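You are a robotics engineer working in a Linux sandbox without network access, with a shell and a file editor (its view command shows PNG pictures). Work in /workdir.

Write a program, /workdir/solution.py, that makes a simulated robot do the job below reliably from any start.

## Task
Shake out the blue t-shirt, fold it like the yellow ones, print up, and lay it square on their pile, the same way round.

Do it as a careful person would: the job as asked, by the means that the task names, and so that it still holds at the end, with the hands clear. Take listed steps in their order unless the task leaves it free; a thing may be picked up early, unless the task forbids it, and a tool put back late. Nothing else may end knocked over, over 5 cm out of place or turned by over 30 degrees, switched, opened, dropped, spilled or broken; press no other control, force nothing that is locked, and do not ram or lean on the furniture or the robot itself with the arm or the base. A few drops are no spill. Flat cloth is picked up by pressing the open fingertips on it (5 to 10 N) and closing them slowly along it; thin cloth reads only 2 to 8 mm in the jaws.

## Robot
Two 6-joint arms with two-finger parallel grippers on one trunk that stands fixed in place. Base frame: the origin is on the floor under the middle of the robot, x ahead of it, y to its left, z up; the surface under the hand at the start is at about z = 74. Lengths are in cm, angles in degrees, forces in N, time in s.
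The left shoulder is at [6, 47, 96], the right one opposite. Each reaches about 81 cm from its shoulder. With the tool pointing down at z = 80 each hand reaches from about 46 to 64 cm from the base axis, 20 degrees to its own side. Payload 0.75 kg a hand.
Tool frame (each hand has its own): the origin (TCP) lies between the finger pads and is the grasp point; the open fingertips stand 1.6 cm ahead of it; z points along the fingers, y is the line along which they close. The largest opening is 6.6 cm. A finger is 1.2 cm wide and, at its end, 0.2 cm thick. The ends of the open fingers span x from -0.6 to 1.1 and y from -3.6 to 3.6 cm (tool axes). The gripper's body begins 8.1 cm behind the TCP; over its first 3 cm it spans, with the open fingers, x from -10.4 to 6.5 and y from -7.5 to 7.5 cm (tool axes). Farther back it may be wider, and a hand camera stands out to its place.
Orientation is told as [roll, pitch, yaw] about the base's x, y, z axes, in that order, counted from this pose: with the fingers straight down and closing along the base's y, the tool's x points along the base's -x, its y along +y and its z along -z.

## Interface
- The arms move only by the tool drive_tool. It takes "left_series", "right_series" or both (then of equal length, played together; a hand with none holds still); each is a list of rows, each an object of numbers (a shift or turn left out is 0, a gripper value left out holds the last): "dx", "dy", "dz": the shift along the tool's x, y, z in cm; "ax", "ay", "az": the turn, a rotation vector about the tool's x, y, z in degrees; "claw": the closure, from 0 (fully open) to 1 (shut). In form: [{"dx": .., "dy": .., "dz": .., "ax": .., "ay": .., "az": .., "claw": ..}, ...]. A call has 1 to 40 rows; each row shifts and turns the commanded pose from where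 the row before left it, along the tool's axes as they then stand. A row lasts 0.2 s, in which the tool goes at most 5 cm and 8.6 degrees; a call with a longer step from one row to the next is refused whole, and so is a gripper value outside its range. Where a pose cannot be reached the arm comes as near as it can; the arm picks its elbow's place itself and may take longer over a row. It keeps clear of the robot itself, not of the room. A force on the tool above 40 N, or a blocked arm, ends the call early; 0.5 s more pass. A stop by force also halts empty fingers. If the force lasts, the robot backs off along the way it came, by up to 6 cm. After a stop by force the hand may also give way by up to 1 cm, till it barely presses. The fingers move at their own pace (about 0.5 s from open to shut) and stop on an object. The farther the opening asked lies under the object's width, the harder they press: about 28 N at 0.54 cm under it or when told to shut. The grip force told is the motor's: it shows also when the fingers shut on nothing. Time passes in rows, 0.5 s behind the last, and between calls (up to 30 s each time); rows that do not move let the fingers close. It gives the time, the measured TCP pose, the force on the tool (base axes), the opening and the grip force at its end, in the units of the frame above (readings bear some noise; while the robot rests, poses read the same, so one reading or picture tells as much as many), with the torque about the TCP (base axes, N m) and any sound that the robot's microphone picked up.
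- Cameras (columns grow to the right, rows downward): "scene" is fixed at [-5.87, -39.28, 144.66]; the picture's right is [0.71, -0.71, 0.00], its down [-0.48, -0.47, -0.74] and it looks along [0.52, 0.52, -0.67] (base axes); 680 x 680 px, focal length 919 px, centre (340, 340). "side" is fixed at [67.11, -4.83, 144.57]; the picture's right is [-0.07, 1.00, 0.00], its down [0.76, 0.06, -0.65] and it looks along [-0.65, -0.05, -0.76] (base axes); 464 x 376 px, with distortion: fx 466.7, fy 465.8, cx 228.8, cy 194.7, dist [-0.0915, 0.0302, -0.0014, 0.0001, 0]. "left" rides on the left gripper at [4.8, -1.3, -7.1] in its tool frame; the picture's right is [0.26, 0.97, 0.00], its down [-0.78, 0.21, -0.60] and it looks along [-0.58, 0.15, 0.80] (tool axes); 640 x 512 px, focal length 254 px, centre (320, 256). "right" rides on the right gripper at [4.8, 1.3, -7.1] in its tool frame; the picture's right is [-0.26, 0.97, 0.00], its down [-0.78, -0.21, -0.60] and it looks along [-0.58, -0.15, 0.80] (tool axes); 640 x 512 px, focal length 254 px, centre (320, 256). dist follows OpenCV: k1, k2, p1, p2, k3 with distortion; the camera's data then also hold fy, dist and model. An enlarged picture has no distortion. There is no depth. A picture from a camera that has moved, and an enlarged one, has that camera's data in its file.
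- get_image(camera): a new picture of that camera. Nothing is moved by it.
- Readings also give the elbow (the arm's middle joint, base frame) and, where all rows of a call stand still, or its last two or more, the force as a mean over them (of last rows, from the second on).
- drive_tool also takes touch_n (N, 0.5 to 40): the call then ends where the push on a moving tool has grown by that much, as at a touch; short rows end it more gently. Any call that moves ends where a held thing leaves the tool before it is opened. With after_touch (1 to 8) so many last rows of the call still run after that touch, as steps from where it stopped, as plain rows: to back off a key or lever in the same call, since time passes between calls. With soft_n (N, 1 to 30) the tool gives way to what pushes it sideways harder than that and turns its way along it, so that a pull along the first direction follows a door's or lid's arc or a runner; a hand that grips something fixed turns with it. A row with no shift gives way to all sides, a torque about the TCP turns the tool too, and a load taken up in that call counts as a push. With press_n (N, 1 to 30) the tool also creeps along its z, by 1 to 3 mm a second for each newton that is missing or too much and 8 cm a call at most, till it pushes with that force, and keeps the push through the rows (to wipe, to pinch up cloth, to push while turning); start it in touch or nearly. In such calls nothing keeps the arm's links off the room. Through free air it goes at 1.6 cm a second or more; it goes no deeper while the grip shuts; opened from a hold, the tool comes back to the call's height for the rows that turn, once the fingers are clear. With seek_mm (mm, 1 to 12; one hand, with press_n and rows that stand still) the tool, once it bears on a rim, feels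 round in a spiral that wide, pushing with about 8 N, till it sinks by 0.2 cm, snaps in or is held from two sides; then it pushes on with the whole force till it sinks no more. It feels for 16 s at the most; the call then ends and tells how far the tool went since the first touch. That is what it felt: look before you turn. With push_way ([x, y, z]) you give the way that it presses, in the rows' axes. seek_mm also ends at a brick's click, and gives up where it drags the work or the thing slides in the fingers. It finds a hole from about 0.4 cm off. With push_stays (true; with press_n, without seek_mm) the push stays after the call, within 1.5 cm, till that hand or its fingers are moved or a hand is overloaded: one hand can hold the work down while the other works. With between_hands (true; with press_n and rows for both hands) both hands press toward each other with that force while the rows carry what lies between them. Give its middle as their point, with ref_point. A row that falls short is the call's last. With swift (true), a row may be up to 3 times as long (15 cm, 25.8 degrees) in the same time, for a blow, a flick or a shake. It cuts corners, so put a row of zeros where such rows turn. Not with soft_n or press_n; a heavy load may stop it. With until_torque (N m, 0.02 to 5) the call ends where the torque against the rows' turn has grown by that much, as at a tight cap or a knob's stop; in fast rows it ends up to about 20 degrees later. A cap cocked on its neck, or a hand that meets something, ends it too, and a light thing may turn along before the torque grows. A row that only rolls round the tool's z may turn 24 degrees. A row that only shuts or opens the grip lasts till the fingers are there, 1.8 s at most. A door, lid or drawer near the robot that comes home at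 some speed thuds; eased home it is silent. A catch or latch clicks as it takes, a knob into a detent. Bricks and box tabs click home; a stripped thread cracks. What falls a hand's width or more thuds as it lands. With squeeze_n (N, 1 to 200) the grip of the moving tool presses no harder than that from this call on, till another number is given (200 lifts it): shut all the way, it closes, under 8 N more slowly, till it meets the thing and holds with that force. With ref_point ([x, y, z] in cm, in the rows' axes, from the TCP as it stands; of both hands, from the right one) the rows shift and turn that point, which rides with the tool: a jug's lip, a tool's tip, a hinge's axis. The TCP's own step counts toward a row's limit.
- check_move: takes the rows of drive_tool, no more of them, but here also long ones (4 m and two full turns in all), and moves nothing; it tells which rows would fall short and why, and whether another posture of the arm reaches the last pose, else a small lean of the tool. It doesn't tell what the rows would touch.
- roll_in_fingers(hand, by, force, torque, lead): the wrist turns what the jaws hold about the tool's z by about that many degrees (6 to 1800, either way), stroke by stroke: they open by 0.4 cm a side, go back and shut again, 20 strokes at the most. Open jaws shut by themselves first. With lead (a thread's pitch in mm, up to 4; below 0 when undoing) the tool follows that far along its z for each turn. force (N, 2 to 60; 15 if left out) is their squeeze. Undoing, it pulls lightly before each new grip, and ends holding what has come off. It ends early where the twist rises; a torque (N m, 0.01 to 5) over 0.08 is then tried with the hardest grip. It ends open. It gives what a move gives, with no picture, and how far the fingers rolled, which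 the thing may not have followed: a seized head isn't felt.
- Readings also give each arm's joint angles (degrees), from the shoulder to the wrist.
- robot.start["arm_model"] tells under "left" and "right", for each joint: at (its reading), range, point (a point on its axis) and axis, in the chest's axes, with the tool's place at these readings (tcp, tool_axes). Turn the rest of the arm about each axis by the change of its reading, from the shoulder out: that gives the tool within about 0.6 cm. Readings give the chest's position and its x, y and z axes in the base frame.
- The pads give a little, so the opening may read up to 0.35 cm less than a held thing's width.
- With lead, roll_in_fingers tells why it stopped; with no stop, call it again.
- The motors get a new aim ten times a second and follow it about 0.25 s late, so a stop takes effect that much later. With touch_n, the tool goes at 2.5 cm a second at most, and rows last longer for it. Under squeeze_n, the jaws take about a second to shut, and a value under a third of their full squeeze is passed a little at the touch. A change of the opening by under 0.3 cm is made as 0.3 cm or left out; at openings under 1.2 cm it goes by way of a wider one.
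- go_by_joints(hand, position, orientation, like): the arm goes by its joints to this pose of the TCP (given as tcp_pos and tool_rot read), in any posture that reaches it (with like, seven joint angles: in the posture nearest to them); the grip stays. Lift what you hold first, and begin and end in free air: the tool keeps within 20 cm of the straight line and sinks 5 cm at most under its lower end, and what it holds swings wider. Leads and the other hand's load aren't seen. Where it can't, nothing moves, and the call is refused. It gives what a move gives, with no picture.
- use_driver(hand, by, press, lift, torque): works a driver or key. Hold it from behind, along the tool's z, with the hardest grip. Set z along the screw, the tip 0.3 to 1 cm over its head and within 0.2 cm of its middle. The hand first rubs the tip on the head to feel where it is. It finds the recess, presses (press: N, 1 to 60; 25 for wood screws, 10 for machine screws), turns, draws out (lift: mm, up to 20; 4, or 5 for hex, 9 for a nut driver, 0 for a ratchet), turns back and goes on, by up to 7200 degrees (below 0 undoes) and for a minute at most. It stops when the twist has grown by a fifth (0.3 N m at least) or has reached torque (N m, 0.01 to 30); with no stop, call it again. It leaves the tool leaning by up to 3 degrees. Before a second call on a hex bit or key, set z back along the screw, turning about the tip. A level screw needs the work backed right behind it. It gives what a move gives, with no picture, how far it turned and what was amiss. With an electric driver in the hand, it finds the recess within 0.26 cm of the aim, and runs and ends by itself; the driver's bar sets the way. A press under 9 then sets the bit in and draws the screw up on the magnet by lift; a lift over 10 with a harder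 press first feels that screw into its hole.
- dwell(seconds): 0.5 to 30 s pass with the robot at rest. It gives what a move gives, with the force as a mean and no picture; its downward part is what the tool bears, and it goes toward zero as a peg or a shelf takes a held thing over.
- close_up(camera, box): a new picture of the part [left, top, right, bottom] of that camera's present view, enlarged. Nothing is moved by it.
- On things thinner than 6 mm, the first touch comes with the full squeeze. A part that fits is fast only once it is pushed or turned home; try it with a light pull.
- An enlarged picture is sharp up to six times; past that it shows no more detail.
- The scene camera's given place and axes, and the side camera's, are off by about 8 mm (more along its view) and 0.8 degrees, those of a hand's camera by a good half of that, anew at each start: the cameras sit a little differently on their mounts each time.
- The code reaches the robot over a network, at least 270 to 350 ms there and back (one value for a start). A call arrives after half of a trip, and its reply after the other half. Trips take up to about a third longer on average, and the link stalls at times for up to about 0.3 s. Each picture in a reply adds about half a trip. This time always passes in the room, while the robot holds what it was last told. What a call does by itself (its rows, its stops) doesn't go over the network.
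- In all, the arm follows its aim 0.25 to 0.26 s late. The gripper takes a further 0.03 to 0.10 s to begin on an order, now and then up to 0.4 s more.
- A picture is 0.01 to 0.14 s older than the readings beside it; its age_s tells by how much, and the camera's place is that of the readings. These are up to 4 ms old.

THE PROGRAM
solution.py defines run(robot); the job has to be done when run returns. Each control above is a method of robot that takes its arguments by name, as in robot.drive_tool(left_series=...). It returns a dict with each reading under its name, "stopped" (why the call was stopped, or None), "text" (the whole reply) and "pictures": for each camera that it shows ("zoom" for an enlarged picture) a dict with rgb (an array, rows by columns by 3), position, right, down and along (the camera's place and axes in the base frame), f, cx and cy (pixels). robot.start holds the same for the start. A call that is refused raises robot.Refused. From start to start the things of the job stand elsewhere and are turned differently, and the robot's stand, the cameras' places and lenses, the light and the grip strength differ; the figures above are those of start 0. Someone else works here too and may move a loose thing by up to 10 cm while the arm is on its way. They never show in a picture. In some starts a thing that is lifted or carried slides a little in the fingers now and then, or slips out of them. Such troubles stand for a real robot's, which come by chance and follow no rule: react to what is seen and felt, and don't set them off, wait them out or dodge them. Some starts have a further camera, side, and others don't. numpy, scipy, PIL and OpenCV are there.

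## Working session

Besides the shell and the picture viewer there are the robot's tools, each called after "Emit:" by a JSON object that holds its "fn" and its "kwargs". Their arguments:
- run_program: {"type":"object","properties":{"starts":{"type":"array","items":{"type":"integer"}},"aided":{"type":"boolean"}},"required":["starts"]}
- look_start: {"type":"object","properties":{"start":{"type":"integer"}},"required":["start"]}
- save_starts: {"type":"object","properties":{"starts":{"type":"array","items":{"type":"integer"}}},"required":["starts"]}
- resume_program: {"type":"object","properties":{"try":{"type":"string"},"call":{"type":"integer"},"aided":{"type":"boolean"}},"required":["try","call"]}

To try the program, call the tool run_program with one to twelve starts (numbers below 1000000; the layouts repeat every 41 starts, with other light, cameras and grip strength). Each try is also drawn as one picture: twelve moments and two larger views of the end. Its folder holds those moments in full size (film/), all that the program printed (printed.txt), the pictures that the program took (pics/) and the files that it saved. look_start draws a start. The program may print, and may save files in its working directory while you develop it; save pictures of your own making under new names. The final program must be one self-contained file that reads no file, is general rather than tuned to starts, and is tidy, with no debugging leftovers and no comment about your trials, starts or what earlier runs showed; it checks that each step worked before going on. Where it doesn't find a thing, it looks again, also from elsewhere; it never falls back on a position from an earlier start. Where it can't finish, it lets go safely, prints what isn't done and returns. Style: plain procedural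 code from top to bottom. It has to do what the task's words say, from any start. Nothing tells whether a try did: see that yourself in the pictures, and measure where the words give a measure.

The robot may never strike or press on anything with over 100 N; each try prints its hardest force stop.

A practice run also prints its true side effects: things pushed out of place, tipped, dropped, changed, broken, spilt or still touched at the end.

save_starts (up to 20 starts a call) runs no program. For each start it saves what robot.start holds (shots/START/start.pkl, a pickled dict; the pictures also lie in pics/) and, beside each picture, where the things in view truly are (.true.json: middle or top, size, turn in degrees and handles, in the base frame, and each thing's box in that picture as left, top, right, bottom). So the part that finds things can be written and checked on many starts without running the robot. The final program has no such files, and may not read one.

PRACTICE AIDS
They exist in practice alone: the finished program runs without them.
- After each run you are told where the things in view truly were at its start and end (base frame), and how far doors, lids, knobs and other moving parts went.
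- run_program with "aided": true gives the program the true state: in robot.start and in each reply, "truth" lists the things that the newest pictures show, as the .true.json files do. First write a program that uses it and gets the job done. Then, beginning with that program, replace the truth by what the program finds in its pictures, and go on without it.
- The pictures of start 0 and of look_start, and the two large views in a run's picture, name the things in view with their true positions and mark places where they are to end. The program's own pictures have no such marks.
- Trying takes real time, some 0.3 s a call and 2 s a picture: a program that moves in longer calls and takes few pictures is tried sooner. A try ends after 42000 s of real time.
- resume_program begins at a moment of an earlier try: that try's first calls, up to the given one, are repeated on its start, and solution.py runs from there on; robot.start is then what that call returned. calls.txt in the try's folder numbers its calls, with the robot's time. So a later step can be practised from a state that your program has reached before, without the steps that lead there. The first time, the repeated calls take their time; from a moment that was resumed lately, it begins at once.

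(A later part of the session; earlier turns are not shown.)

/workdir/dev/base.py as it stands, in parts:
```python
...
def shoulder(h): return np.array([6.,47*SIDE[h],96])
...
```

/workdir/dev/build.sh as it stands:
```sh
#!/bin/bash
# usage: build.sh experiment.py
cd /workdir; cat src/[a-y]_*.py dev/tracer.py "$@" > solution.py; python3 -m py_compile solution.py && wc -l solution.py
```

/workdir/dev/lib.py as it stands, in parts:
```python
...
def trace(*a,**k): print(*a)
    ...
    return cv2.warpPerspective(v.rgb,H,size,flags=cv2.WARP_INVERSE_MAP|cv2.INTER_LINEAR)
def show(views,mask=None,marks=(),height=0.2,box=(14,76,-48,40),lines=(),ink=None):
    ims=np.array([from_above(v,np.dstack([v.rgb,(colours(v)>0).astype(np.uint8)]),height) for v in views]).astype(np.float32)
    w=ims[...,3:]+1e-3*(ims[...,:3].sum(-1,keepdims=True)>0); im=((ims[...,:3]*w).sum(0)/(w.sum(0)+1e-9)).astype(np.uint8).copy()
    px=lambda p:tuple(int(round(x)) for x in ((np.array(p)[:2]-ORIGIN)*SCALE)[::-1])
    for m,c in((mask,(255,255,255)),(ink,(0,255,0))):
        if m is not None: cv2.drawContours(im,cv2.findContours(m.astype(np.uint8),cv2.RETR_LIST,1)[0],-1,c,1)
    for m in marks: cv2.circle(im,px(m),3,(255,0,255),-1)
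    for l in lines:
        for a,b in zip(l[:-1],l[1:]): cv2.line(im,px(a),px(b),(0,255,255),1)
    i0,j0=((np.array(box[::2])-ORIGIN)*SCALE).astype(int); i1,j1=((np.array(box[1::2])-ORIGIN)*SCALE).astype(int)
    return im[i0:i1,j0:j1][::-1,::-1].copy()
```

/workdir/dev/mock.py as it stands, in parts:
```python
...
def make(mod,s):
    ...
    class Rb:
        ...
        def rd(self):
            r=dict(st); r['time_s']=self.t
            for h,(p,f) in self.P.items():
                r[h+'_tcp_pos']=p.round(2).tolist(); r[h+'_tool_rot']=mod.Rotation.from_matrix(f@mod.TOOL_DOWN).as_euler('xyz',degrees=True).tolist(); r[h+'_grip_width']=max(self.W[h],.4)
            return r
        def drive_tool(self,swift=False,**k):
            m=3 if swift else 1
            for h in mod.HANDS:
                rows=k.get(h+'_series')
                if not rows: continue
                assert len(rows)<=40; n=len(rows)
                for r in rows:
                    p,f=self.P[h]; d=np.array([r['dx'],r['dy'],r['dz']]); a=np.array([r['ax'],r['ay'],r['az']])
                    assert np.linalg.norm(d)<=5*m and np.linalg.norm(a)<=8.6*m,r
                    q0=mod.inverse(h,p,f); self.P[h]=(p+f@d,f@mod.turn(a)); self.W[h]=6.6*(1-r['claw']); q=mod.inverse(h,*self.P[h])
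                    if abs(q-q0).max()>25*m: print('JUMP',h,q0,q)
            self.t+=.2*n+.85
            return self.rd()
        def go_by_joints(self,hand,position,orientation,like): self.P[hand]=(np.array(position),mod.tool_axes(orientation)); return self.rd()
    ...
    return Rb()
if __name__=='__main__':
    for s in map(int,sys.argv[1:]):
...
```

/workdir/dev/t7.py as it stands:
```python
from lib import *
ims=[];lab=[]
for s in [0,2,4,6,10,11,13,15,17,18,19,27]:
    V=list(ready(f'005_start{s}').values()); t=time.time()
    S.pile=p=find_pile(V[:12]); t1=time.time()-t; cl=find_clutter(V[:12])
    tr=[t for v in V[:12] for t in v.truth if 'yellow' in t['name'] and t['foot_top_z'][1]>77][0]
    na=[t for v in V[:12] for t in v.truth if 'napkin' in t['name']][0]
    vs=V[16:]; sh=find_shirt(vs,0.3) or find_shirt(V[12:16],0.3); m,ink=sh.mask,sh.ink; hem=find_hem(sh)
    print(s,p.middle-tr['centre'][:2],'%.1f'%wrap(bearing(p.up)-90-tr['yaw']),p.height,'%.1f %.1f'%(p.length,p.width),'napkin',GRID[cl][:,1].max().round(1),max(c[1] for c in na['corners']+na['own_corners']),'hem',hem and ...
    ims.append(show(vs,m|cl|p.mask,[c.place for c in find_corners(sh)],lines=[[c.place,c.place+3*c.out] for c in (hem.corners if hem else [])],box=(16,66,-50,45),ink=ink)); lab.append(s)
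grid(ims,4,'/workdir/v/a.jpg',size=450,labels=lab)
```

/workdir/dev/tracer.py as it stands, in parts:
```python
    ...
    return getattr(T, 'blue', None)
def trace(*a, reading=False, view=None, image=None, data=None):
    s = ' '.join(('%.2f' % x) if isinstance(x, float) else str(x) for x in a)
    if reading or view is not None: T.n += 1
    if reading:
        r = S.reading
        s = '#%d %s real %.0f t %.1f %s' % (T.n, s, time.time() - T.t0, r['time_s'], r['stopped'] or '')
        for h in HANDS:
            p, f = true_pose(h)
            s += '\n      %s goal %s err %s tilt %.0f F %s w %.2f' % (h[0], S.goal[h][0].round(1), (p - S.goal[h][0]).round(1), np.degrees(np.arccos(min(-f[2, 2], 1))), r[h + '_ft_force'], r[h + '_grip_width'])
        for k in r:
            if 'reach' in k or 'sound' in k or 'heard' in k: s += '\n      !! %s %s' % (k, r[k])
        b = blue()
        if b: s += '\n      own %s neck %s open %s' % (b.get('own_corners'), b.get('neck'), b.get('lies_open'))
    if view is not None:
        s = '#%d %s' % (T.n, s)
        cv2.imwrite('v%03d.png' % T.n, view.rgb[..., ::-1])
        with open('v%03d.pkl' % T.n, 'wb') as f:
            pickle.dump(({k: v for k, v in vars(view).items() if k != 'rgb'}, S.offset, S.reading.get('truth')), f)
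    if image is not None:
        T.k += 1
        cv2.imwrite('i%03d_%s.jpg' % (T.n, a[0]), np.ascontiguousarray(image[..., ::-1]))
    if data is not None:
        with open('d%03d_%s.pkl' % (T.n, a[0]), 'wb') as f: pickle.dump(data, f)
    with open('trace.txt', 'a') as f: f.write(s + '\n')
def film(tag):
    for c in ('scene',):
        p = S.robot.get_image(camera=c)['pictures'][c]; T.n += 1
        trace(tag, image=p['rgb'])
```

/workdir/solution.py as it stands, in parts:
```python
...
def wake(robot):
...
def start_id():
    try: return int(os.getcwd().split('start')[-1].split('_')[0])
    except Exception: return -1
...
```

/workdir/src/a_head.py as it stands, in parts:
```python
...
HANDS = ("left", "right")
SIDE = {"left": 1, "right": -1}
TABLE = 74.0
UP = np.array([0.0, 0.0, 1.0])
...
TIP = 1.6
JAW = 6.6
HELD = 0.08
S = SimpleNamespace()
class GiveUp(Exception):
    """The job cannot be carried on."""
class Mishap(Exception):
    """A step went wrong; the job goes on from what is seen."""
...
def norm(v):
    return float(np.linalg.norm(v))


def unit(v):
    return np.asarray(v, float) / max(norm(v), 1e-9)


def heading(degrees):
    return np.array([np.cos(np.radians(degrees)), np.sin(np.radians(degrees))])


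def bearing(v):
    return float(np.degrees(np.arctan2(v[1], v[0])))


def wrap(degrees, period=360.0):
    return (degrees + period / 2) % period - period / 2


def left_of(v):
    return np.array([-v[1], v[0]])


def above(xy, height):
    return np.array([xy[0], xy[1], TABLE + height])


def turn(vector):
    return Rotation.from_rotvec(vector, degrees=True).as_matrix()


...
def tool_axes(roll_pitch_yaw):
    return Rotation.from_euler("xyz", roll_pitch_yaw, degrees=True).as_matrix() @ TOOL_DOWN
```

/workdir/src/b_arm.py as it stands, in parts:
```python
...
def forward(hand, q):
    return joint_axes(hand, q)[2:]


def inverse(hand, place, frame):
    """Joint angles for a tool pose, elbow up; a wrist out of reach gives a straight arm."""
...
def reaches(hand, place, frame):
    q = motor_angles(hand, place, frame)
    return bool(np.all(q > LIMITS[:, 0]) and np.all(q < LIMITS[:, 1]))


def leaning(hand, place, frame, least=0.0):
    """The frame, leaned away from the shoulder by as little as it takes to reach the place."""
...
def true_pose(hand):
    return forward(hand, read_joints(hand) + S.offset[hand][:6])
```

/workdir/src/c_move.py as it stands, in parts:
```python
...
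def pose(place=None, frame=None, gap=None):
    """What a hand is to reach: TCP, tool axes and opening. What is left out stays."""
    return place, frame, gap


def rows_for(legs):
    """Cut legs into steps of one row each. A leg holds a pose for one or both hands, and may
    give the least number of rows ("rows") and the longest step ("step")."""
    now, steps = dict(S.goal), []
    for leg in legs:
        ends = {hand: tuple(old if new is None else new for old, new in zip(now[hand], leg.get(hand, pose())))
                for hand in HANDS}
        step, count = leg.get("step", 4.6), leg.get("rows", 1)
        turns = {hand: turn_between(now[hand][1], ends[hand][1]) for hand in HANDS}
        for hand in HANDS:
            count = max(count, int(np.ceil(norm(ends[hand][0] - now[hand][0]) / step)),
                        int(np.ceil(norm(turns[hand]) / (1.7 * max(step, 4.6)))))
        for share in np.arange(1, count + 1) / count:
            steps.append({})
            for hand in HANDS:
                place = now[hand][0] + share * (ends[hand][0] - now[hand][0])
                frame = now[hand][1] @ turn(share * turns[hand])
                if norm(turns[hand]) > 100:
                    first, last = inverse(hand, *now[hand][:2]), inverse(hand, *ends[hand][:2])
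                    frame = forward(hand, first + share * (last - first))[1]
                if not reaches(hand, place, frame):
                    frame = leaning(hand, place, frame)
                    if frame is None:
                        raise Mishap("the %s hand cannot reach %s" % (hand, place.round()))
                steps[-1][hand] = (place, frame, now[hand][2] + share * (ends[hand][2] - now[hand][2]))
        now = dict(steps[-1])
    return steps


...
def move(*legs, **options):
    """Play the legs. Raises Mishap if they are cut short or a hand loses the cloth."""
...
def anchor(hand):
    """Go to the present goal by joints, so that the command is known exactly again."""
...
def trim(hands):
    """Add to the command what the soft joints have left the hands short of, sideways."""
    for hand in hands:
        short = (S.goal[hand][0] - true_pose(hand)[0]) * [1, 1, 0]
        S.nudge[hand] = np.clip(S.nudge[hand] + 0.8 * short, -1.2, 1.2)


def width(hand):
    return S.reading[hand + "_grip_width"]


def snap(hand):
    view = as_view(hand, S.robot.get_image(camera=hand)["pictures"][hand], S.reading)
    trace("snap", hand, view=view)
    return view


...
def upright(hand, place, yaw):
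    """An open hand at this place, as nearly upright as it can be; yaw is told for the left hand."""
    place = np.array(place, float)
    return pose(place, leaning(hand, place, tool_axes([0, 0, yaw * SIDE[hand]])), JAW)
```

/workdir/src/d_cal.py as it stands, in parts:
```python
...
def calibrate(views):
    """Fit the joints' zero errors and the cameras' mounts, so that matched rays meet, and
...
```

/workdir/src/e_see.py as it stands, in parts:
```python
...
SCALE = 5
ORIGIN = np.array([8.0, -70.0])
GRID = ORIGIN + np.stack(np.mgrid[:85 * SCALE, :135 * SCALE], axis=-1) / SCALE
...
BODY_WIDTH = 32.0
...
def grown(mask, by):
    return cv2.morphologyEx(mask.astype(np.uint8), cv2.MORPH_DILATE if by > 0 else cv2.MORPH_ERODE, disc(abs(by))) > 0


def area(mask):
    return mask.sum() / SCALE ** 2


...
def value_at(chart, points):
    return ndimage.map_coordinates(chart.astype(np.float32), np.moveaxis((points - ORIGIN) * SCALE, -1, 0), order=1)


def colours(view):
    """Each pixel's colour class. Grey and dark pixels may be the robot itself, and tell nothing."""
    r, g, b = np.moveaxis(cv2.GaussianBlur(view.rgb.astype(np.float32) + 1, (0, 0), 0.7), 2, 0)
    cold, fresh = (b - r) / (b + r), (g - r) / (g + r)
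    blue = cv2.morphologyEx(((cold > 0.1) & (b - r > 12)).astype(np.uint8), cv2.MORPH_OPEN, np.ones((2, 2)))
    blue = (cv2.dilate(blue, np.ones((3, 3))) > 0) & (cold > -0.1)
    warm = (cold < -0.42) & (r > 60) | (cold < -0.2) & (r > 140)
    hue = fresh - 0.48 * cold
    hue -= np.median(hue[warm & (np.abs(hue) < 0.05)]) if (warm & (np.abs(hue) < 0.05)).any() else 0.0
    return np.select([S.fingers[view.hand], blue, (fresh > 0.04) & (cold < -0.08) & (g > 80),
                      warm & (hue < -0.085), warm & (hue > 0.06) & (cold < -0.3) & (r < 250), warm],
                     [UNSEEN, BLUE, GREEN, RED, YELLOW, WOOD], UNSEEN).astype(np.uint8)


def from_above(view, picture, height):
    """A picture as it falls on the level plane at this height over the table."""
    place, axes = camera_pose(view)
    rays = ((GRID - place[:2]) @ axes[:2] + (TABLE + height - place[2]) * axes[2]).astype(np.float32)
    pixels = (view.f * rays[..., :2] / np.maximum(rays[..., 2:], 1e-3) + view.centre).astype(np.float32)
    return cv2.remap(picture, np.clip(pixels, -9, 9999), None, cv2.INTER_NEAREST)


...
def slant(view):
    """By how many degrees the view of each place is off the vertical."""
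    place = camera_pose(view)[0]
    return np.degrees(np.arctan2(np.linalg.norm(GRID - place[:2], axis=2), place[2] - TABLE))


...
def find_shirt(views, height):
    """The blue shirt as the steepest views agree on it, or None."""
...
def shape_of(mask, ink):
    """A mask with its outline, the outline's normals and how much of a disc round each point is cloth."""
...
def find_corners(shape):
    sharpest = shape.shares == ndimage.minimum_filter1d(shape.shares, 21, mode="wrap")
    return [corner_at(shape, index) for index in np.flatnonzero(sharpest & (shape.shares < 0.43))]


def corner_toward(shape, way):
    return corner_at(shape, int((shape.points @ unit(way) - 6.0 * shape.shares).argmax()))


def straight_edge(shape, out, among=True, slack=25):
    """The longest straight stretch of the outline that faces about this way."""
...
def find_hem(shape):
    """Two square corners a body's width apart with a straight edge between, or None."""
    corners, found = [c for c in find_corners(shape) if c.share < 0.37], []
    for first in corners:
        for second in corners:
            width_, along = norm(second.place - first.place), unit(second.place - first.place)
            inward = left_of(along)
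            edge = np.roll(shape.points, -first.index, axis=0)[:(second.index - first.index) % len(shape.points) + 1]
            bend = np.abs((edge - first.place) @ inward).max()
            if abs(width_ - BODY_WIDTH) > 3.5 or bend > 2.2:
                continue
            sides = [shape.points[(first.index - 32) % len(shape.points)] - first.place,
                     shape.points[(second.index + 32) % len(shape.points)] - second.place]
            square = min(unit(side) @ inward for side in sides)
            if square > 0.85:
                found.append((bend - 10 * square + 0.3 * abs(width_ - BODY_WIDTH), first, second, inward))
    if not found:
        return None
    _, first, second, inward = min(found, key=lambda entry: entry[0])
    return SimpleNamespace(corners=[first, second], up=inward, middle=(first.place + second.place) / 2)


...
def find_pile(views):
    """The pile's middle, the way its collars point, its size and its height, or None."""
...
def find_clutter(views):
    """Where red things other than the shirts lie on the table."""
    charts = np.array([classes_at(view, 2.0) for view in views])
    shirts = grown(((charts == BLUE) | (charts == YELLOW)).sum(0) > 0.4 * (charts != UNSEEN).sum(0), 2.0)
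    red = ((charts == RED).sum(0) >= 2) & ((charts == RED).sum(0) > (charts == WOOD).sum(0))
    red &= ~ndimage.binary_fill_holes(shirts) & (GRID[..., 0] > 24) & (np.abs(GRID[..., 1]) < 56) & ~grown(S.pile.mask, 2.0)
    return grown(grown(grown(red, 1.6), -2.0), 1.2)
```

```bash
cd /workdir; python3 - <<'E'
s=open('src/e_see.py').read()
s=s.replace('''    return np.select([S.fingers[view.hand], blue, (fresh > 0.04) & (cold < -0.08) & (g > 80),
                      warm & (hue < -0.085), warm & (hue > 0.06) & (cold < -0.3) & (r < 250), warm],
''','''    yellow = warm & np.where(r < 250, (hue > 0.06) & (cold < -0.3), (g > 185) & (b < 0.52 * g))
    green = (fresh > 0.04) & (cold < -0.08) & (g > 80)
    return np.select([S.fingers[view.hand], blue, green, warm & (hue < -0.085), yellow, warm],
''')
s=s.replace("if c.share < 0.37]","if c.share < 0.41]").replace("(shape.shares < 0.43)","(shape.shares < 0.44)")
s=s.replace('''    red &= ~ndimage.binary_fill_holes(shirts) & (GRID[..., 0] > 24) & (np.abs(GRID[..., 1]) < 56) & ~grown(S.pile.mask, 2.0)
''','''    red &= ~ndimage.binary_fill_holes(shirts) & (GRID[..., 0] > 24) & (GRID[..., 1] > -56) & (GRID[..., 1] < 0)
''')
open('src/e_see.py','w').write(s)
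E
cat > src/f_grip.py <<'E'
# ---------------------------------------------------------------- gripping

BODY = np.array([[x, y * side, z] for side in (-1, 1) for x, y, z in
                 [(3.5, 7.5, -8.1), (-3.5, 7.5, -8.1), (6.5, 3.0, -6.0), (-10.4, 3.0, -8.1), (0.0, 6.5, -4.0),
                  (0.0, 3.5, -4.0), (-7.0, 3.0, -8.1)]])
STAND_FRONT, STAND_TOP = 18.0, 84.0


def hand_clear(place, frame, gap=JAW):
    """Whether the gripper keeps off the table, the pile and the robot's own stand."""
    fingers = [[x, side * (gap / 2 + out), z] for side in (-1, 1) for x in (-0.6, 1.1)
               for out, z in ((0.3, TIP), (1.2, -1.5))]
    points = place + np.vstack([BODY, fingers]) @ frame.T
    floor = np.where(np.arange(len(points)) < len(BODY), TABLE + 1.5, 0.0)
    floor = np.where(value_at(S.pile.zone, points[:, :2]) > 0.5, TABLE + S.pile.height + 0.5, floor)
    return bool(np.all(points[:, 2] > np.where(points[:, 0] < STAND_FRONT + 1.0, STAND_TOP + 1.5, floor)))


def plan_grip(hand, edge, out, swing=0.0, slack=30, gap=3.5, inset=(1.7, 0.9), height=0.0, dip=0.0):
    """A grip on the cloth's edge that closes about along `out` with both fingertips level and
    leans as little as it takes; or None. `swing` is the turn that the hand is to make with it."""
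    home = bearing(edge - S.shoulder[hand][:2]) - swing / 2
    choices = [(abs(lean) + 0.6 * abs(off) + 0.05 * abs(wrap(bearing(out) + off + flip - home)), lean, off, flip)
               for off in range(-slack, slack + 1, 10) for flip in (-90, 90) for lean in range(-39, 40, 3)]
    for cost, lean, off, flip in sorted(choices):
        way, yaw = heading(bearing(out) + off), bearing(out) + off + flip
        frame = turn(np.r_[left_of(way), 0] * dip) @ tool_axes([0, lean, yaw])
        spot = edge - inset[0] * out - inset[1] * way
        tcps = [above(spot + way * share * gap, height + rise) - TIP * frame[:, 2]
                for share, rise in ((0.5, 0.0), (0.0, 0.0), (0.5, 6.0))]
        if all(hand_clear(tcp, frame, gap) and reaches(hand, tcp, frame) for tcp in tcps):
            return SimpleNamespace(spot=spot, way=way, yaw=yaw, frame=frame, gap=gap, height=height, cost=cost)
    return None


def tips_at(hand, place, frame, gap=None):
    """The pose that has the middle between the fingertips at this place, leaning if it must."""
    for _ in range(2):
        if not reaches(hand, place - TIP * frame[:, 2], frame):
            frame = leaning(hand, place - TIP * frame[:, 2], frame)
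            if frame is None:
                raise Mishap("the %s hand cannot reach %s" % (hand, place.round()))
    return pose(place - TIP * frame[:, 2], frame, gap)


def tips(hand):
    place, frame, _ = S.goal[hand]
    return place + TIP * frame[:, 2]


def holding_at(places, swing=0.0, **more):
    """A leg that takes the held spots to these places, the hands turned by `swing` since the grip."""
    leg = {hand: tips_at(hand, np.array(place, float), tool_axes([0, 0, S.holding[hand].yaw + swing]))
           for hand, place in places.items()}
    return {**leg, **more}


def pinch(grips, press=0.5):
    """Take the cloth's edge: the inner finger presses on its spot while the outer one closes along the table."""
    if None in grips.values():
        raise Mishap("no grip within reach")

    def leg(height, share=1.0, **more):
        poses = {hand: tips_at(hand, above(g.spot + g.way * g.gap * share / 2, g.height + height), g.frame, g.gap * share)
                 for hand, g in grips.items()}
        return {**poses, **more}

    move({hand: pose(np.r_[S.goal[hand][0][:2], 106.0]) for hand in grips}, leg(16.0), leg(3.5))
    trim(grips)
    move(leg(0.7), leg(-press), leg(-press))
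    move(leg(-press, 0.0, rows=4), leg(-press + 0.2, 0.0))
    S.holding = {hand: grip for hand, grip in grips.items() if width(hand) > HELD}
    if len(S.holding) < len(grips):
        raise Mishap("the pinch missed")


def let_go(ways=None, gap=3.0):
    """Open the hands that are shut, draw them off the cloth and lift them clear."""
    hands, S.holding = [hand for hand in HANDS if S.goal[hand][2] < JAW], {}
    if not hands:
        return
    ways = {hand: np.r_[(ways or {}).get(hand, np.zeros(2)), 0] for hand in hands}
    places = {hand: S.goal[hand][0] for hand in hands}
    move({hand: pose(places[hand] + 0.4 * UP + 0.4 * ways[hand], None, gap) for hand in hands} | {"rows": 2},
         {hand: pose(places[hand] + 1.5 * UP + 1.5 * ways[hand]) for hand in hands} | {"rows": 2},
         {hand: pose(places[hand] + 5 * UP + 2.5 * ways[hand]) for hand in hands},
         {hand: pose(np.r_[places[hand][:2], max(places[hand][2] + 5, 96.0)], None, JAW) for hand in hands})
    S.nudge = {hand: np.zeros(3) for hand in HANDS}


E
cat > src/g_job.py <<'E'
# ---------------------------------------------------------------- the job

SURVEY = [(33, 25, 117, -20), (40, 35, 118, -90), (45, 22, 110, -150), (50, 22, 108, -70), (50, 18, 95, 0),
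          (36, 19, 106, 25)]
LOOKS = [{"left": (32, 10, 119), "right": (33, -30, 120)}, {"left": (53, 18, 116), "right": (52, -26, 119)}]
SLEEVE_OUT, SLEEVE_UP, SHIRT_LENGTH = 24.5, 33.5, 45.5
FOLD_LINE = 29.5


def survey():
    """Calibrate on views from all sides, and find the pile and whatever else is in the way."""
    for hand in HANDS:
        anchor(hand)
    views = []
    for x, y, z, yaw in SURVEY:
        move({hand: upright(hand, (x, y * SIDE[hand], z), yaw) for hand in HANDS})
        views += [snap(hand) for hand in HANDS]
    overhead = look_down()
    if not calibrate(views + overhead):
        raise GiveUp("the cameras do not agree")
    S.goal = {hand: (*forward(hand, inverse(hand, *S.aim[hand]) + S.offset[hand][:6]), JAW) for hand in HANDS}
    S.pile = find_pile(views + overhead)
    if S.pile is None:
        raise GiveUp("no pile of yellow shirts is to be seen")
    S.pile.zone = grown(S.pile.mask, 2.0)
    clutter = find_clutter(views + overhead)
    S.lane = [GRID[clutter][:, 1].max() if clutter.any() else -50.0, GRID[S.pile.mask][:, 1].min() - 1.0]
    trace("pile", S.pile.middle, bearing(S.pile.up), S.pile.height, S.pile.length, S.pile.width, "lane", S.lane)
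    return overhead


def look_down():
    views = []
    for places in LOOKS:
        move({hand: upright(hand, places[hand], 75) for hand in HANDS})
        views += [snap(hand) for hand in HANDS]
    return views


def see_shirt(views=None, height=0.3):
    views = views or look_down()
    shirt = find_shirt(views, height)
    if shirt is None:
        raise Mishap("the blue shirt is not to be seen")
    trace("seen", area(shirt.mask), area(shirt.ink), shirt=shirt, views=views)
    return shirt


def pull():
    """The force with which the cloth draws the hands together, friction included."""
    across = unit(tips("left") - tips("right"))
    return float(np.subtract(S.reading["right_ft_force"], S.reading["left_ft_force"]) @ across)


def stretch(leg_for, spans):
    """Part the hands step by step till the cloth is taut. Returns the span that holds it so."""
    for span in spans:
        move(leg_for(span))
        trace("span", span, norm(true_pose("left")[0] - true_pose("right")[0]), pull())
        if pull() > 22.0:
            return span - 1.5
    return span


def shake(leg_for):
    move(*[leg_for(drop) | {"step": 14} for drop in (10, 0, 10, 0)], leg_for(0) | {"rows": 2}, swift=True)


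def widest_grips(shirt, skip=0):
    """Grips for both hands on two sharp corners that lie far apart."""
    corners = find_corners(shirt)
    pairs = sorted(((a, b) for a in corners for b in corners if a.place[1] > b.place[1]),
                   key=lambda p: 12 * (p[0].share + p[1].share) - norm(p[0].place - p[1].place))
    for first, second in pairs[skip:]:
        swing = wrap(90 - bearing(first.place - second.place))
        grips = {hand: plan_grip(hand, c.place, c.out, swing) for hand, c in zip(HANDS, (first, second))}
        if None not in grips.values():
            return grips
    raise Mishap("no two corners within reach")


def hang_and_lay(grips, spans, length, away=False):
    """Lift the shirt by two spots, pull it taut, shake it and lay it down along the robot's x."""
    pinch(grips)
    swing = wrap(90 - bearing(grips["left"].spot - grips["right"].spot))
    middle = min(max(-6.0, S.lane[0] + spans[-1] / 2 + 2), S.lane[1] - spans[-1] / 2 - 3)

    def both(x, height, span, y=middle, **more):
        return holding_at({hand: (x, y + SIDE[hand] * span / 2, TABLE + height) for hand in HANDS}, swing, **more)

    top = length + 4.0
    move({hand: pose(S.goal[hand][0] + 9 * UP) for hand in HANDS}, both(42, top - 8, spans[0] - 3))
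    span = stretch(lambda span: both(42, top, span), spans)
    shake(lambda drop: both(42, top + 2 - drop, span))
    if away:
        move(both(21, top - 1, span), both(64, 3.0, span, max(middle, -2.0), step=3.5), both(65, 1.5, span, max(middle, -2.0)))
    else:
        move(both(60, top - 1, span), both(38, 7.0, span, step=4.0), both(30, 2.5, span, step=3.0))
    let_go({hand: np.array([0, SIDE[hand]]) for hand in HANDS})


def hem_grips(hem):
    corners = sorted(hem.corners, key=lambda c: -c.place[1])
    return {hand: plan_grip(hand, c.place, c.out, slack=40) for hand, c in zip(HANDS, corners)}


def turn_and_fold(shirt, hem, spans, shaken=True):
    """Lift the shirt by the hem's corner and the sleeve of its left side, lay it across the table
    and fold that side in."""
    corner = max(hem.corners, key=lambda c: c.place[1])
    side = unit(corner.place - hem.middle)
    sleeve = corner_toward(shirt, side + V.sleeve_bias * hem.up)
    swing = wrap(90 - bearing(-hem.up))
    grips = {"left": plan_grip("left", corner.place, corner.out, swing, 40),
             "right": plan_grip("right", sleeve.place, sleeve.out, swing, 40)}
    trace("side", corner.place, sleeve.place, sleeve.out, swing, [g and (g.yaw, g.cost) for g in grips.values()])
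    pinch(grips)
    hem_y = min(S.lane[1] - 1.0, max(10.0, S.lane[0] + SHIRT_LENGTH + 3), 13.0)
    hem_out, beyond = BODY_WIDTH / 2 - 1.8, SLEEVE_OUT - BODY_WIDTH / 2
    flap = hem_out - S.pile.width / 2 - 0.3

    def both(x, height, tilt, span, **more):
        """The hem's corner here; the sleeve farther out, the way the cloth runs: tilt from upright."""
        place = np.array([x, hem_y - 1.8, TABLE + height])
        offset = [beyond * np.sin(np.radians(tilt)), -np.sqrt(span ** 2 - beyond ** 2), beyond * np.cos(np.radians(tilt))]
        return holding_at({"left": place, "right": place + offset}, swing, **more)

    top = BODY_WIDTH + beyond + 0.5
    move({hand: pose(S.goal[hand][0] + 12 * UP) for hand in HANDS},
         holding_at({"left": (46, hem_y, TABLE + 27), "right": (30, hem_y - 18, TABLE + 32)}, swing / 2),
         both(40, top, 0, spans[0] - 2))
    span = stretch(lambda span: both(40, top, 0, span), spans)
    if shaken:
        shake(lambda drop: both(40, top + 2 - drop, 0, span))
    film("hang")
    end = FOLD_LINE - flap + 1.6
    move(both(min(62.0, 58 + hem_y / 2), top - 2, 0, span), both(44, 19, -25, span, step=4.0),
         both(end + 5, 8, -50, span, step=3.5), both(end, 6.5, -55, span, step=2.0, rows=3))
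    film("laid")
    move(both(FOLD_LINE, flap + 1.0, 0, span, step=3.0), both(FOLD_LINE + 0.7 * flap, 0.7 * flap + 1.0, 45, span, step=3.0),
         both(FOLD_LINE + flap + 0.4, 1.6, 88, span, step=2.5))
    let_go({hand: heading(0) for hand in HANDS})


def fold_far_side(shirt):
    """Fold the far side in, to the pile's width."""
    near = straight_edge(shirt, heading(180))
    across, up = -near.out, left_of(near.out)
    corner = corner_toward(shirt, across - 1.2 * up)
    sleeve = corner_toward(shirt, across + 0.45 * up)
    grips = {"left": plan_grip("left", corner.place, corner.out, 0, 40),
             "right": plan_grip("right", sleeve.place, sleeve.out, 0, 50)}
    trace("far", near.middle, bearing(near.out), near.length, corner.place, sleeve.place, [g and (g.yaw, g.cost) for g in grips.values()])
    pinch(grips)
    flaps = {hand: (grip.spot - near.middle) @ across - S.pile.width - 0.3 for hand, grip in grips.items()}

    def arc(angle, **more):
        return holding_at({hand: above(grip.spot + across * flaps[hand] * (np.cos(np.radians(angle)) - 1),
                                       1.6 + 0.7 * flaps[hand] * np.sin(np.radians(angle)))
                           for hand, grip in grips.items()}, **more)

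    move(*[arc(angle, step=3.0) for angle in range(30, 181, 30)], arc(180))
    let_go({hand: -across for hand in HANDS})


def strip_axes(shirt):
    near, far = straight_edge(shirt, heading(180)), straight_edge(shirt, heading(0))
    across = unit(far.out - near.out)
    return (near.middle + far.middle) / 2, across, (far.middle - near.middle) @ across


def end_point(shirt, middle, way):
    """Where the middle line leaves the cloth, going this way."""
    line = middle + np.arange(0, 40, 0.1)[:, None] * way
    return line[np.flatnonzero(value_at(shirt.mask, line) > 0.5)[-1]]


def fold_in_half(shirt):
    """Fold the collar's end over onto the hem."""
    middle, across, breadth = strip_axes(shirt)
    up = -left_of(across)
    neck, hem = end_point(shirt, middle, up), end_point(shirt, middle, -up)
    trace("half", breadth, neck, hem, norm(neck - hem))
    grip = plan_grip("right", neck, up, 0, 10, V.half_gap, (0, V.half_gap - 1.1))
    pinch({"right": grip})
    reach = (norm(grip.spot - hem) - norm(grip.spot - neck)) / 2

    def arc(angle, **more):
        place = grip.spot + up * reach * (np.cos(np.radians(angle)) - 1)
        return holding_at({"right": above(place, 2.0 + V.half_rise * reach * np.sin(np.radians(angle)))}, **more)

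    move(*[arc(angle, step=3.5) for angle in range(20, 181, 20)], arc(180))
    let_go({"right": -up})


def lay_on_pile(shirt):
    """Carry the folded shirt to the pile and lay it down from the far edge of its grip."""
    middle, across, breadth = strip_axes(shirt)
    up = left_of(across)
    neck, fold = end_point(shirt, middle, up), end_point(shirt, middle, -up)
    middle = (neck + fold) / 2 + 0.4 * up
    trace("package", breadth, neck, fold, norm(neck - fold))
    out = up if V.take == "collar" else -across
    edge = end_point(shirt, middle, out)
    swing = wrap(bearing(S.pile.up) - bearing(up))
    grip = plan_grip("left", edge, out, swing, 10, V.take_gap, (0, V.take_gap - 1.4), 0.0, V.take_dip)
    pinch({"left": grip}, 0.5)
    length = 2 * norm(edge - middle) - norm(edge - grip.spot)
    turned = turn(UP * swing)[:2, :2]
    target, way = S.pile.middle + turned @ (grip.spot - middle), turned @ out

    def held(place, height, turned_by, **more):
        return holding_at({"left": above(place, height)}, turned_by, **more)

    top = S.pile.height
    move(held(grip.spot - 2 * out, 8, 0, step=3.0), held(grip.spot - 0.4 * length * out, length - 1, 0, step=3.0),
         held(grip.spot - 0.4 * length * out, length + top + 3, 0, step=3.0))
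    film("lifted")
    move(held(target - (length + 1) * way, length + top + 2, swing, step=3.0))
    move(held(target - 0.55 * length * way, top + 0.6 * length, swing, step=2.0), held(target - 4 * way, top + 5, swing, step=2.0))
    trim(["left"])
    move(held(target, top + 1.5, swing, step=1.5), held(target, top + 1.5, swing))
    let_go({"left": way})


E
python3 - <<'E'
s=open('/workdir/dev/tracer.py').read()
s=s.replace("def trace(*a, reading=False, view=None, image=None, data=None):","def trace(*a, reading=False, view=None, image=None, data=None, shirt=None, views=None):")
s=s.replace("    if image is not None:\n","    if shirt is not None: image=show(views,shirt.mask,[c.place for c in find_corners(shirt)],ink=shirt.ink)\n    if image is not None:\n")
s+='''def show(views,mask=None,marks=(),height=0.3,box=(14,76,-48,48),lines=(),ink=None):
    ims=np.array([from_above(v,np.dstack([v.rgb,(~S.fingers[v.hand]).astype(np.uint8)]),height) for v in views])
    sl=np.where(ims[...,3]>0,[slant(v) for v in views],999); im=np.take_along_axis(ims[...,:3],sl.argmin(0)[None,...,None],0)[0].copy()
    px=lambda p:tuple(int(round(x)) for x in ((np.array(p)[:2]-ORIGIN)*SCALE)[::-1])
    for m,c in((mask,(255,255,255)),(ink,(0,255,0))):
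        if m is not None: cv2.drawContours(im,cv2.findContours(m.astype(np.uint8),cv2.RETR_LIST,1)[0],-1,c,1)
    for m in marks: cv2.circle(im,px(m),2,(255,0,255),-1)
    for l in lines:
        for a,b in zip(l[:-1],l[1:]): cv2.line(im,px(a),px(b),(0,255,255),1)
    i0,j0=((np.array(box[::2])-ORIGIN)*SCALE).astype(int); i1,j1=((np.array(box[1::2])-ORIGIN)*SCALE).astype(int)
    return im[i0:i1,j0:j1][::-1,::-1].copy()
'''
open('/workdir/dev/tracer.py','w').write(s)
s=open('/workdir/dev/lib.py').read()
s=s[:s.index('def show(')]+"_t=open('/workdir/dev/tracer.py').read(); exec(_t[_t.index('def show('):])\n"
open('/workdir/dev/lib.py','w').write(s)
E
cd dev; python3 t7.py
```

```text
0 [ 0.1 -0.2] 0.0 4.0 21.6 18.7 napkin -31.8 -31.9 hem None 3.5 3.8
2 [0.41 0.04] -0.5 4.0 21.8 17.9 napkin -36.6 -36.9 hem 32.1 3.2 3.5
4 [-0.3   0.09] -0.6 3.5 22.0 18.4 napkin -31.6 -31.9 hem 32.4 2.9 3.1
6 [-0.6 -0.2] -1.0 4.5 21.2 17.8 napkin -41.2 -41.9 hem None 2.7 2.9
10 [0.21 0.13] 0.5 4.0 21.6 18.1 napkin -36.6 -36.9 hem 32.5 2.7 3.0
11 [ 0.62 -0.08] -1.2 4.0 21.6 18.3 napkin -31.2 -31.9 hem 31.0 2.8 3.1
13 [-0.28 -0.13] -0.5 4.0 21.5 18.3 napkin -31.4 -31.9 hem 32.4 3.3 3.6
15 [0.02 0.19] 0.6 4.0 21.6 18.0 napkin -41.0 -41.9 hem None 3.3 3.6
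17 [-0.31  0.55] 0.3 4.0 21.6 18.5 napkin -31.0 -31.9 hem 32.0 3.5 3.9
18 [-0.54  0.33] 0.5 4.0 21.5 18.7 napkin -30.8 -31.9 hem None 3.5 3.9
19 [ 0.31 -0.24] -0.7 3.5 21.8 18.4 napkin -31.4 -31.9 hem 32.3 3.5 3.8
27 [ 1.1 -0.5] -2.0 4.0 21.8 18.2 napkin -36.6 -36.9 hem None 3.2 3.5
```

```bash
cd /workdir; python3 - <<'E'
s=open('src/g_job.py').read()
s=s.replace("side + V.sleeve_bias * hem.up","side + 0.75 * hem.up")
s=s.replace('''    middle = min(max(-6.0, S.lane[0] + spans[-1] / 2 + 2), S.lane[1] - spans[-1] / 2 - 3)
''','''    room = min(spans[-1], S.lane[1] - S.lane[0] - 7)
    middle = min(max(-6.0, S.lane[0] + room / 2 + 3), S.lane[1] - room / 2 - 4)
''').replace("both(30, 2.5, span, step=3.0))","both(30, 2.5, min(span, room), step=3.0))").replace("np.array([0, SIDE[hand]]) for hand","np.array([0, 0.4 * SIDE[hand]]) for hand")
open('src/g_job.py','w').write(s)
E
cat > dev/e4.py <<'E'
V=SimpleNamespace()
STARTS=[0,13,18,22, 2,4,6,10,11,17,19,27]
def recover():
    let_go()
    for h in HANDS:
        if S.adrift[h]:
            move({h:pose(S.goal[h][0]+6*UP*(S.goal[h][0][2]<100))}); anchor(h)
def twice(step,height=0.3,views=None):
    for n in range(3):
        try: return step(see_shirt(views if n==0 else None,height),n)
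        except Mishap as e:
            trace('MISHAP',e); recover()
            if 'missed' not in str(e): raise
    raise Mishap('missed thrice')
def need_hem(s):
    hem=find_hem(s)
    if hem is None: raise Mishap('no hem')
    return hem
def run(robot):
    wake(robot); k=STARTS.index(start_id())
    V.take=['collar','side'][k%2]; V.take_gap=[4.5,6.0][k//2%2]; V.take_dip=[0,5][k//4%2]; V.half_gap=[3.5,4.5][k//3%2]; V.half_rise=[0.45,0.75][(k+k//2)%2]
    trace('variant',vars(V))
    try:
        views=survey()
        twice(lambda s,n: hang_and_lay(widest_grips(s),(32,36,40,43),34),views=views)
        if k<4: twice(lambda s,n: hang_and_lay(hem_grips(need_hem(s)),(27,29.5),43.5,away=True))
        twice(lambda s,n: turn_and_fold(s,need_hem(s),(29,31.5,34),k%4!=3))
        twice(lambda s,n: fold_far_side(s))
        twice(lambda s,n: fold_in_half(s),0.5)
        twice(lambda s,n: lay_on_pile(s),0.8)
        height=S.pile.height+0.8
    except Mishap as e:
        print('stop:',str(e)[:60]); height=0.3
    see_shirt(None,height)
    for yaw,dy in((-60,0),):
        move({'left':upright('left',(S.pile.middle[0]-8,S.pile.middle[1]+14,100),yaw)}); snap('left')
E
cat >> dev/mock.py <<'E'
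E
python3 - <<'E'
s=open('/workdir/dev/mock.py').read()
s=s[:s.index("if __name__")]
s=s.replace("r=dict(st); r['time_s']=self.t","r=dict(st); r['time_s']=self.t; r['stopped']=None; r['text']=''")
s=s.replace("                    if abs(q-q0).max()>25*m: print('JUMP',h,q0,q)\n","                    if abs(q-q0).max()>25*m: print('JUMP',h,q0,q)\n                    if getattr(mod.S,'pile',None) is not None and not mod.hand_clear(*self.P[h],self.W[h]): print('TOUCH',h,self.P[h][0].round(1))\n")
s+='''
def poly(mod,pts):
    import cv2
    m=np.zeros(mod.GRID.shape[:2],np.uint8); cv2.fillPoly(m,[((np.array(pts)-mod.ORIGIN)*mod.SCALE)[:,::-1].round().astype(np.int32)],1); return mod.shape_of(m>0,m<0)
def stub(mod,st):
    S=mod.S; th={t['name']+('U' if t.get('foot_top_z',[0,0])[1]>77 else ''):t for t in st['truth']}
    p=th.get('folded yellow t-shirtU') or dict(centre=[45.5,38.2],yaw=-85); up=mod.heading(p['yaw']+90); c=np.array(p['centre'][:2]); l=mod.left_of(up)
    mk=poly(mod,[c+a*11*up+b*9.2*l for a,b in((1,1),(1,-1),(-1,-1),(-1,1))]).mask
    mod.calibrate=lambda v:setattr(S,'fingers',{}) or True
    mod.find_pile=lambda v:mod.SimpleNamespace(middle=c,up=up,height=4.0,length=21.6,width=18.2,mask=mk)
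    n=th['checked napkin']; ne=max(q[1] for q in n['corners']+n['own_corners'])
    mod.find_clutter=lambda v:(mod.GRID[...,1]<ne)&(mod.GRID[...,1]>-56)&(abs(mod.GRID[...,0]-n['centre'][0])<5)
    mod.show=lambda *a,**k:np.zeros((4,4,3),np.uint8)
    own=np.array(th['blue t-shirt']['own_corners'])[:,:2]; Q=mod.turn(mod.UP*(mod.bearing(own[3]-own[2])-mod.bearing([-4.1,20.1])))[:2,:2]
    cur=[[own[2]+Q@(np.array(q)-[38.1,-20.7]) for q in [(38.3,-23),(46.2,-19),(44,-11),(43,-2),(36,-0.5),(33.2,1.9),(29,-1.6),(27.5,-8),(32,-19),(36,-18)]]]
    mod.find_shirt=lambda v,h:poly(mod,cur[0])
    def wrapf(name,after):
        f=getattr(mod,name)
        def g(*a,**k):
            r=f(*a,**k); cur[0]=after(*a,**k); return r
        setattr(mod,name,g)
    mid=lambda:(S.goal['left'][0][1]+S.goal['right'][0][1])/2
    half=[(0,16),(26,16),(25,21),(33.5,24.5),(41,16),(45.5,6),(44,0)]; full=half+[(u,-v) for u,v in half[-2::-1]]
    def a1(*a,**k):
        m=mid()
        if k.get('away'): return [(66.5-u,m+v) for u,v in full]
        return [(56,m+16),(39,m+16),(36,m+20),(33,m+19),(28,m+20),(34,m+10),(36,m),(34,m-10),(28,m-21),(38,m-16),(56,m-16)]
    wrapf('hang_and_lay',a1)
    Y=[0]
    def a2(*a,**k):
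        Y[0]=S.goal['left'][0][1]+1.8; return [(39+max(v,-9.4),Y[0]-u) for u,v in full]
    wrapf('turn_and_fold',a2)
    wrapf('fold_far_side',lambda *a:[(39+np.clip(v,-9.4,9.4),Y[0]-u) for u,v in full])
    wrapf('fold_in_half',lambda *a:[(39+v,Y[0]-u) for u,v in((0,9.4),(22.5,9.4),(22.5,-9.4),(0,-9.4))])
    wrapf('lay_on_pile',lambda *a:[c+a*11*up+b*9.2*l for a,b in((1,1),(1,-1),(-1,-1),(-1,1))])
if __name__=='__main__':
    for s in map(int,sys.argv[1:]):
        d=f'/tmp/mock_start{s}'; os.system(f'rm -rf {d}'); os.makedirs(d); os.chdir(d)
        sp=importlib.util.spec_from_file_location('sol','/workdir/solution.py'); mod=importlib.util.module_from_spec(sp); sp.loader.exec_module(mod)
        r=make(mod,s%41); stub(mod,r.start); mod.run(r); print(s,'ok',round(r.t,1))
'''
open('/workdir/dev/mock.py','w').write(s)
E
dev/build.sh dev/e4.py && python3 dev/mock.py 0 13 18 22 2 4 6 10 11 17 19 27 2>&1 | cut -c1-200 | tail -50
```

```text
985 solution.py
stop: no grip within reach
0 ok 99.6
stop: no grip within reach
13 ok 99.4
stop: no grip within reach
18 ok 99.2
stop: no grip within reach
22 ok 100.0
TOUCH right [ 19.3 -25.9  87. ]
stop: no grip within reach
2 ok 156.2
TOUCH right [ 19.3 -21.7  87. ]
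stop: the left hand cannot reach [41. 27. 88.]
Traceback (most recent call last):
  File "/workdir/dev/mock.py", line 73, in <module>
    r=make(mod,s%41); stub(mod,r.start); mod.run(r); print(s,'ok',round(r.t,1))
                                         ~~~~~~~^^^
  File "/workdir/solution.py", line 983, in run
    see_shirt(None,height)
    ~~~~~~~~~^^^^^^^^^^^^^
  File "/workdir/solution.py", line 713, in see_shirt
    views = views or look_down()
                     ~~~~~~~~~^^
  File "/workdir/solution.py", line 707, in look_down
    move({hand: upright(hand, places[hand], 75) for hand in HANDS})
    ~~~~^^^^^^^^^^^^^^^^^^^^^^^^^^^^^^^^^^^^^^^^^^^^^^^^^^^^^^^^^^^
  File "/workdir/solution.py", line 215, in move
    rows = motor_rows(rows_for(legs), 3 if options.get("swift") else 1)
                      ~~~~~~~~^^^^^^
  File "/workdir/solution.py", line 185, in rows_for
    raise Mishap("the %s hand cannot reach %s" % (hand, place.round()))
sol.Mishap: the left hand cannot reach [ 37.  19. 104.]
```

```bash
cd /workdir; python3 - <<'E'
s=open('src/f_grip.py').read()
a=s.index("    home = bearing(edge"); b=s.index("        way, yaw = heading")
s=s[:a]+'''    def strain(yaw):
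        roll = wrap(yaw - bearing(edge - S.shoulder[hand][:2]))
        return max(abs(roll), abs(roll + swing))

    choices = [(abs(lean) + 0.6 * abs(off) + 0.05 * strain(bearing(out) + off + flip), lean, off, flip)
               for off in range(-slack, slack + 1, 10) for flip in (-90, 90) for lean in range(-39, 40, 3)
               if strain(bearing(out) + off + flip) < 158]
    for cost, lean, off, flip in sorted(choices):
'''+s[b:]
s=s.replace("`swing` is the turn that the hand is to make with it.","`swing` is the roll that the wrist is to make with it.")
open('src/f_grip.py','w').write(s)
s=open('src/g_job.py').read()
s=s.replace('''    grip = plan_grip("left", edge, out, swing, 10,''','''    shoulder = S.shoulder["left"][:2]
    roll = swing - bearing(S.pile.middle - shoulder) + bearing(edge - shoulder)
    grip = plan_grip("left", edge, out, roll, 10,''')
s=s.replace("both(end, 6.5, -55, span","both(end, 7.0, -50, span").replace("end = FOLD_LINE - flap + 1.6","end = FOLD_LINE - flap + 1.8")
s=s.replace('''    trace("package"''','''    trace("package"''')
open('src/g_job.py','w').write(s)
E
grep -h "^side\|^far\|^half\|^package\|^pile" /tmp/mock_start{0,13,2}/trace.txt | sed 's/np.float64//g' | cut -c1-220
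dev/build.sh dev/e4.py && python3 dev/mock.py 2 4 6 10 11 17 19 27 2>&1 | cut -c1-200 | tail -30
```

```text
pile [45.3 36.2] 14.00 4.00 21.60 18.20 lane [(-32.0), (23.599999999999994)]
side [66.23 13.97] [33.01 22.52] [-0.23  0.97] 89.85 [(-42.34438716098866, 31.566165853633407), None]
pile [45.6 32. ] 4.00 4.00 21.60 18.20 lane [(-32.0), (21.0)]
side [66.23 13.97] [33.01 22.52] [-0.23  0.97] 89.85 [(-42.34438716098866, 31.565800170546023), None]
pile [40.9 21.7] 10.00 4.00 21.60 18.20 lane [(-37.0), (9.799999999999997)]
side [55.83  1.97] [28.14  5.93] [-0.8  0.6] 89.85 [(-42.35559100405467, 26.233443142117213), (53.20937805068144, 1.5416109612004307)]
far [ 29.61 -12.48] -179.89 42.25 [54.92  8.73] [ 63.52 -24.71] [(-44.81557083250592, 9.339379460437076), (78.06113285759557, 14.8436691031899)]
half 18.77 [ 39.   -35.22] [39.    8.88] 44.10
package 18.80 [39.    8.88] [ 39.   -13.62] 22.50
991 solution.py
stop: no grip within reach
2 ok 156.2
4 ok 178.7
6 ok 180.9
TOUCH left [23.1 -6.  75. ]
TOUCH left [23.1 -6.  75. ]
TOUCH left [23.3 -6.3 75. ]
TOUCH left [23.5 -6.7 75. ]
stop: the left hand cannot reach [ 60.  11. 111.]
Traceback (most recent call last):
  File "/workdir/dev/mock.py", line 73, in <module>
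    r=make(mod,s%41); stub(mod,r.start); mod.run(r); print(s,'ok',round(r.t,1))
                                         ~~~~~~~^^^
  File "/workdir/solution.py", line 989, in run
    see_shirt(None,height)
    ~~~~~~~~~^^^^^^^^^^^^^
  File "/workdir/solution.py", line 717, in see_shirt
    views = views or look_down()
                     ~~~~~~~~~^^
  File "/workdir/solution.py", line 711, in look_down
    move({hand: upright(hand, places[hand], 75) for hand in HANDS})
    ~~~~^^^^^^^^^^^^^^^^^^^^^^^^^^^^^^^^^^^^^^^^^^^^^^^^^^^^^^^^^^^
  File "/workdir/solution.py", line 215, in move
    rows = motor_rows(rows_for(legs), 3 if options.get("swift") else 1)
                      ~~~~~~~~^^^^^^
  File "/workdir/solution.py", line 185, in rows_for
    raise Mishap("the %s hand cannot reach %s" % (hand, place.round()))
sol.Mishap: the left hand cannot reach [ 41.  11. 120.]
```

```bash
cd /workdir; python3 - <<'E'
s=open('src/c_move.py').read()
s=s.replace('''        for hand in HANDS:
            count = max(count, int(np.ceil(norm(ends[hand][0] - now[hand][0]) / step)),
                        int(np.ceil(norm(turns[hand]) / (1.7 * max(step, 4.6)))))
''','''        joints = {hand: [inverse(hand, *end[hand][:2]) for end in (now, ends)] for hand in HANDS}
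        rolls = {hand: abs(joints[hand][1][5] - joints[hand][0][5]) for hand in HANDS}
        for hand in HANDS:
            angle = max(norm(turns[hand]), 0.8 * rolls[hand] * (rolls[hand] > 100))
            count = max(count, int(np.ceil(max(norm(ends[hand][0] - now[hand][0]) / step, angle / (1.7 * max(step, 4.6))))))
''').replace('''                if norm(turns[hand]) > 100:
                    first, last = inverse(hand, *now[hand][:2]), inverse(hand, *ends[hand][:2])
''','''                if max(norm(turns[hand]), rolls[hand]) > 100:
                    first, last = joints[hand]
''')
open('src/c_move.py','w').write(s)
s=open('src/f_grip.py').read()
s=s.replace("def plan_grip(hand, edge, out, swing=0.0, slack=30,","def plan_grip(hand, edge, out, swing=0.0, to=(), slack=30,")
s=s.replace("`swing` is the roll that the wrist is to make with it.","The hand is to turn by `swing` on its way `to` places.")
s=s.replace('''        roll = wrap(yaw - bearing(edge - S.shoulder[hand][:2]))
        return max(abs(roll), abs(roll + swing))
''','''        outward = [bearing(np.subtract(place, S.shoulder[hand][:2])) for place in (edge, *to)]
        roll = wrap(yaw - outward[0])
        return max([abs(roll)] + [abs(roll + swing + outward[0] - later) for later in outward[1:]])
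''')
open('src/f_grip.py','w').write(s)
s=open('src/g_job.py').read()
s=s.replace("plan_grip(hand, c.place, c.out, swing) for","plan_grip(hand, c.place, c.out, swing, LANES[hand]) for")
s=s.replace("plan_grip(hand, c.place, c.out, slack=40)","plan_grip(hand, c.place, c.out, 0, LANES[hand], 40)")
s=s.replace('corner.out, swing, 40)','corner.out, swing, LANES["left"], 40)').replace('sleeve.out, swing, 40)','sleeve.out, swing, LANES["right"], 40)')
s=s.replace('corner.out, 0, 40)','corner.out, 0, LANES["left"], 40)').replace('sleeve.out, 0, 50)','sleeve.out, 0, LANES["right"], 50)')
s=s.replace('plan_grip("right", neck, up, 0, 10,','plan_grip("right", neck, up, 0, [hem], 10,')
s=s.replace("SLEEVE_OUT, SLEEVE_UP",'LANES = {"left": [(22, 8), (62, 14)], "right": [(20, -22), (62, -30)]}\nSLEEVE_OUT, SLEEVE_UP')
a=s.index('    out = up if V.take'); b=s.index('    pinch({"left": grip}, 0.5)')
s=s[:a]+'''    swing = wrap(bearing(S.pile.up) - bearing(up))
    for out in ((up, -across, across) if V.take == "collar" else (-across, across, up)):
        edge = end_point(shirt, middle, out)
        grip = plan_grip("left", edge, out, swing, [S.pile.middle], 10, V.take_gap, (0, V.take_gap - 1.4), 0.0, V.take_dip)
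        if grip:
            break
    trace("take", out, grip and (grip.yaw, grip.cost))
'''+s[b:]
s=s.replace('''        move(both(21, top - 1, span), both(64, 3.0, span, max(middle, -2.0), step=3.5), both(65, 1.5, span, max(middle, -2.0)))
''','''        def slanted(x, y, height, **more):
            return holding_at({hand: above([x, y] + SIDE[hand] * span / 2 * heading(105), height) for hand in HANDS}, swing + 15, **more)
        move(slanted(22, -13, top - 1), slanted(62, -2, 3.0, step=3.5), slanted(63, -1.7, 1.5))
''')
open('src/g_job.py','w').write(s)
E
dev/build.sh dev/e4.py && python3 dev/mock.py 0 13 18 22 2 4 6 10 11 17 19 27 2>&1 | cut -c1-200 | tail -30; grep -h "^take" /tmp/mock_start*/trace.txt | sed 's/np.float64//g'
```

```text
998 solution.py
stop: no grip within reach
0 ok 100.2
stop: no grip within reach
13 ok 100.0
stop: no grip within reach
18 ok 100.0
stop: no grip within reach
22 ok 100.6
2 ok 192.8
4 ok 182.0
6 ok 183.8
10 ok 179.1
11 ok 184.0
17 ok 187.6
19 ok 183.8
27 ok 184.3
take [-1. -0.] (-269.99764443416154, 7.654229526218234)
take [-0.  1.] (0.0023555658384424305, 3.0502654098409305)
take [-1. -0.] (-89.99764443416157, 7.074174928322579)
take [-0.  1.] (0.0023555658384424305, 2.8127785819680167)
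take [-1.  0.] (269.99521047504294, 6.70356707842054)
take [-1. -0.] (-89.99764443416157, 7.505901820856437)
take [-1. -0.] (-269.99764443416154, 7.618916049282444)
take [0. 1.] (-0.0047895249570757414, 2.996652516672663)
```

```bash
cd /workdir; sed -i "s/return \[(66.5-u,m+v) for u,v in full\]/return [np.array([64.7,-1.2])-u*mod.heading(15)+v*mod.heading(105) for u,v in full]/" dev/mock.py; python3 dev/mock.py 0 13 18 22 2>&1 | cut -c1-200 | tail
```

```text
stop: no grip within reach
0 ok 100.2
stop: no grip within reach
13 ok 100.0
stop: no grip within reach
18 ok 100.0
stop: no grip within reach
22 ok 100.6
```

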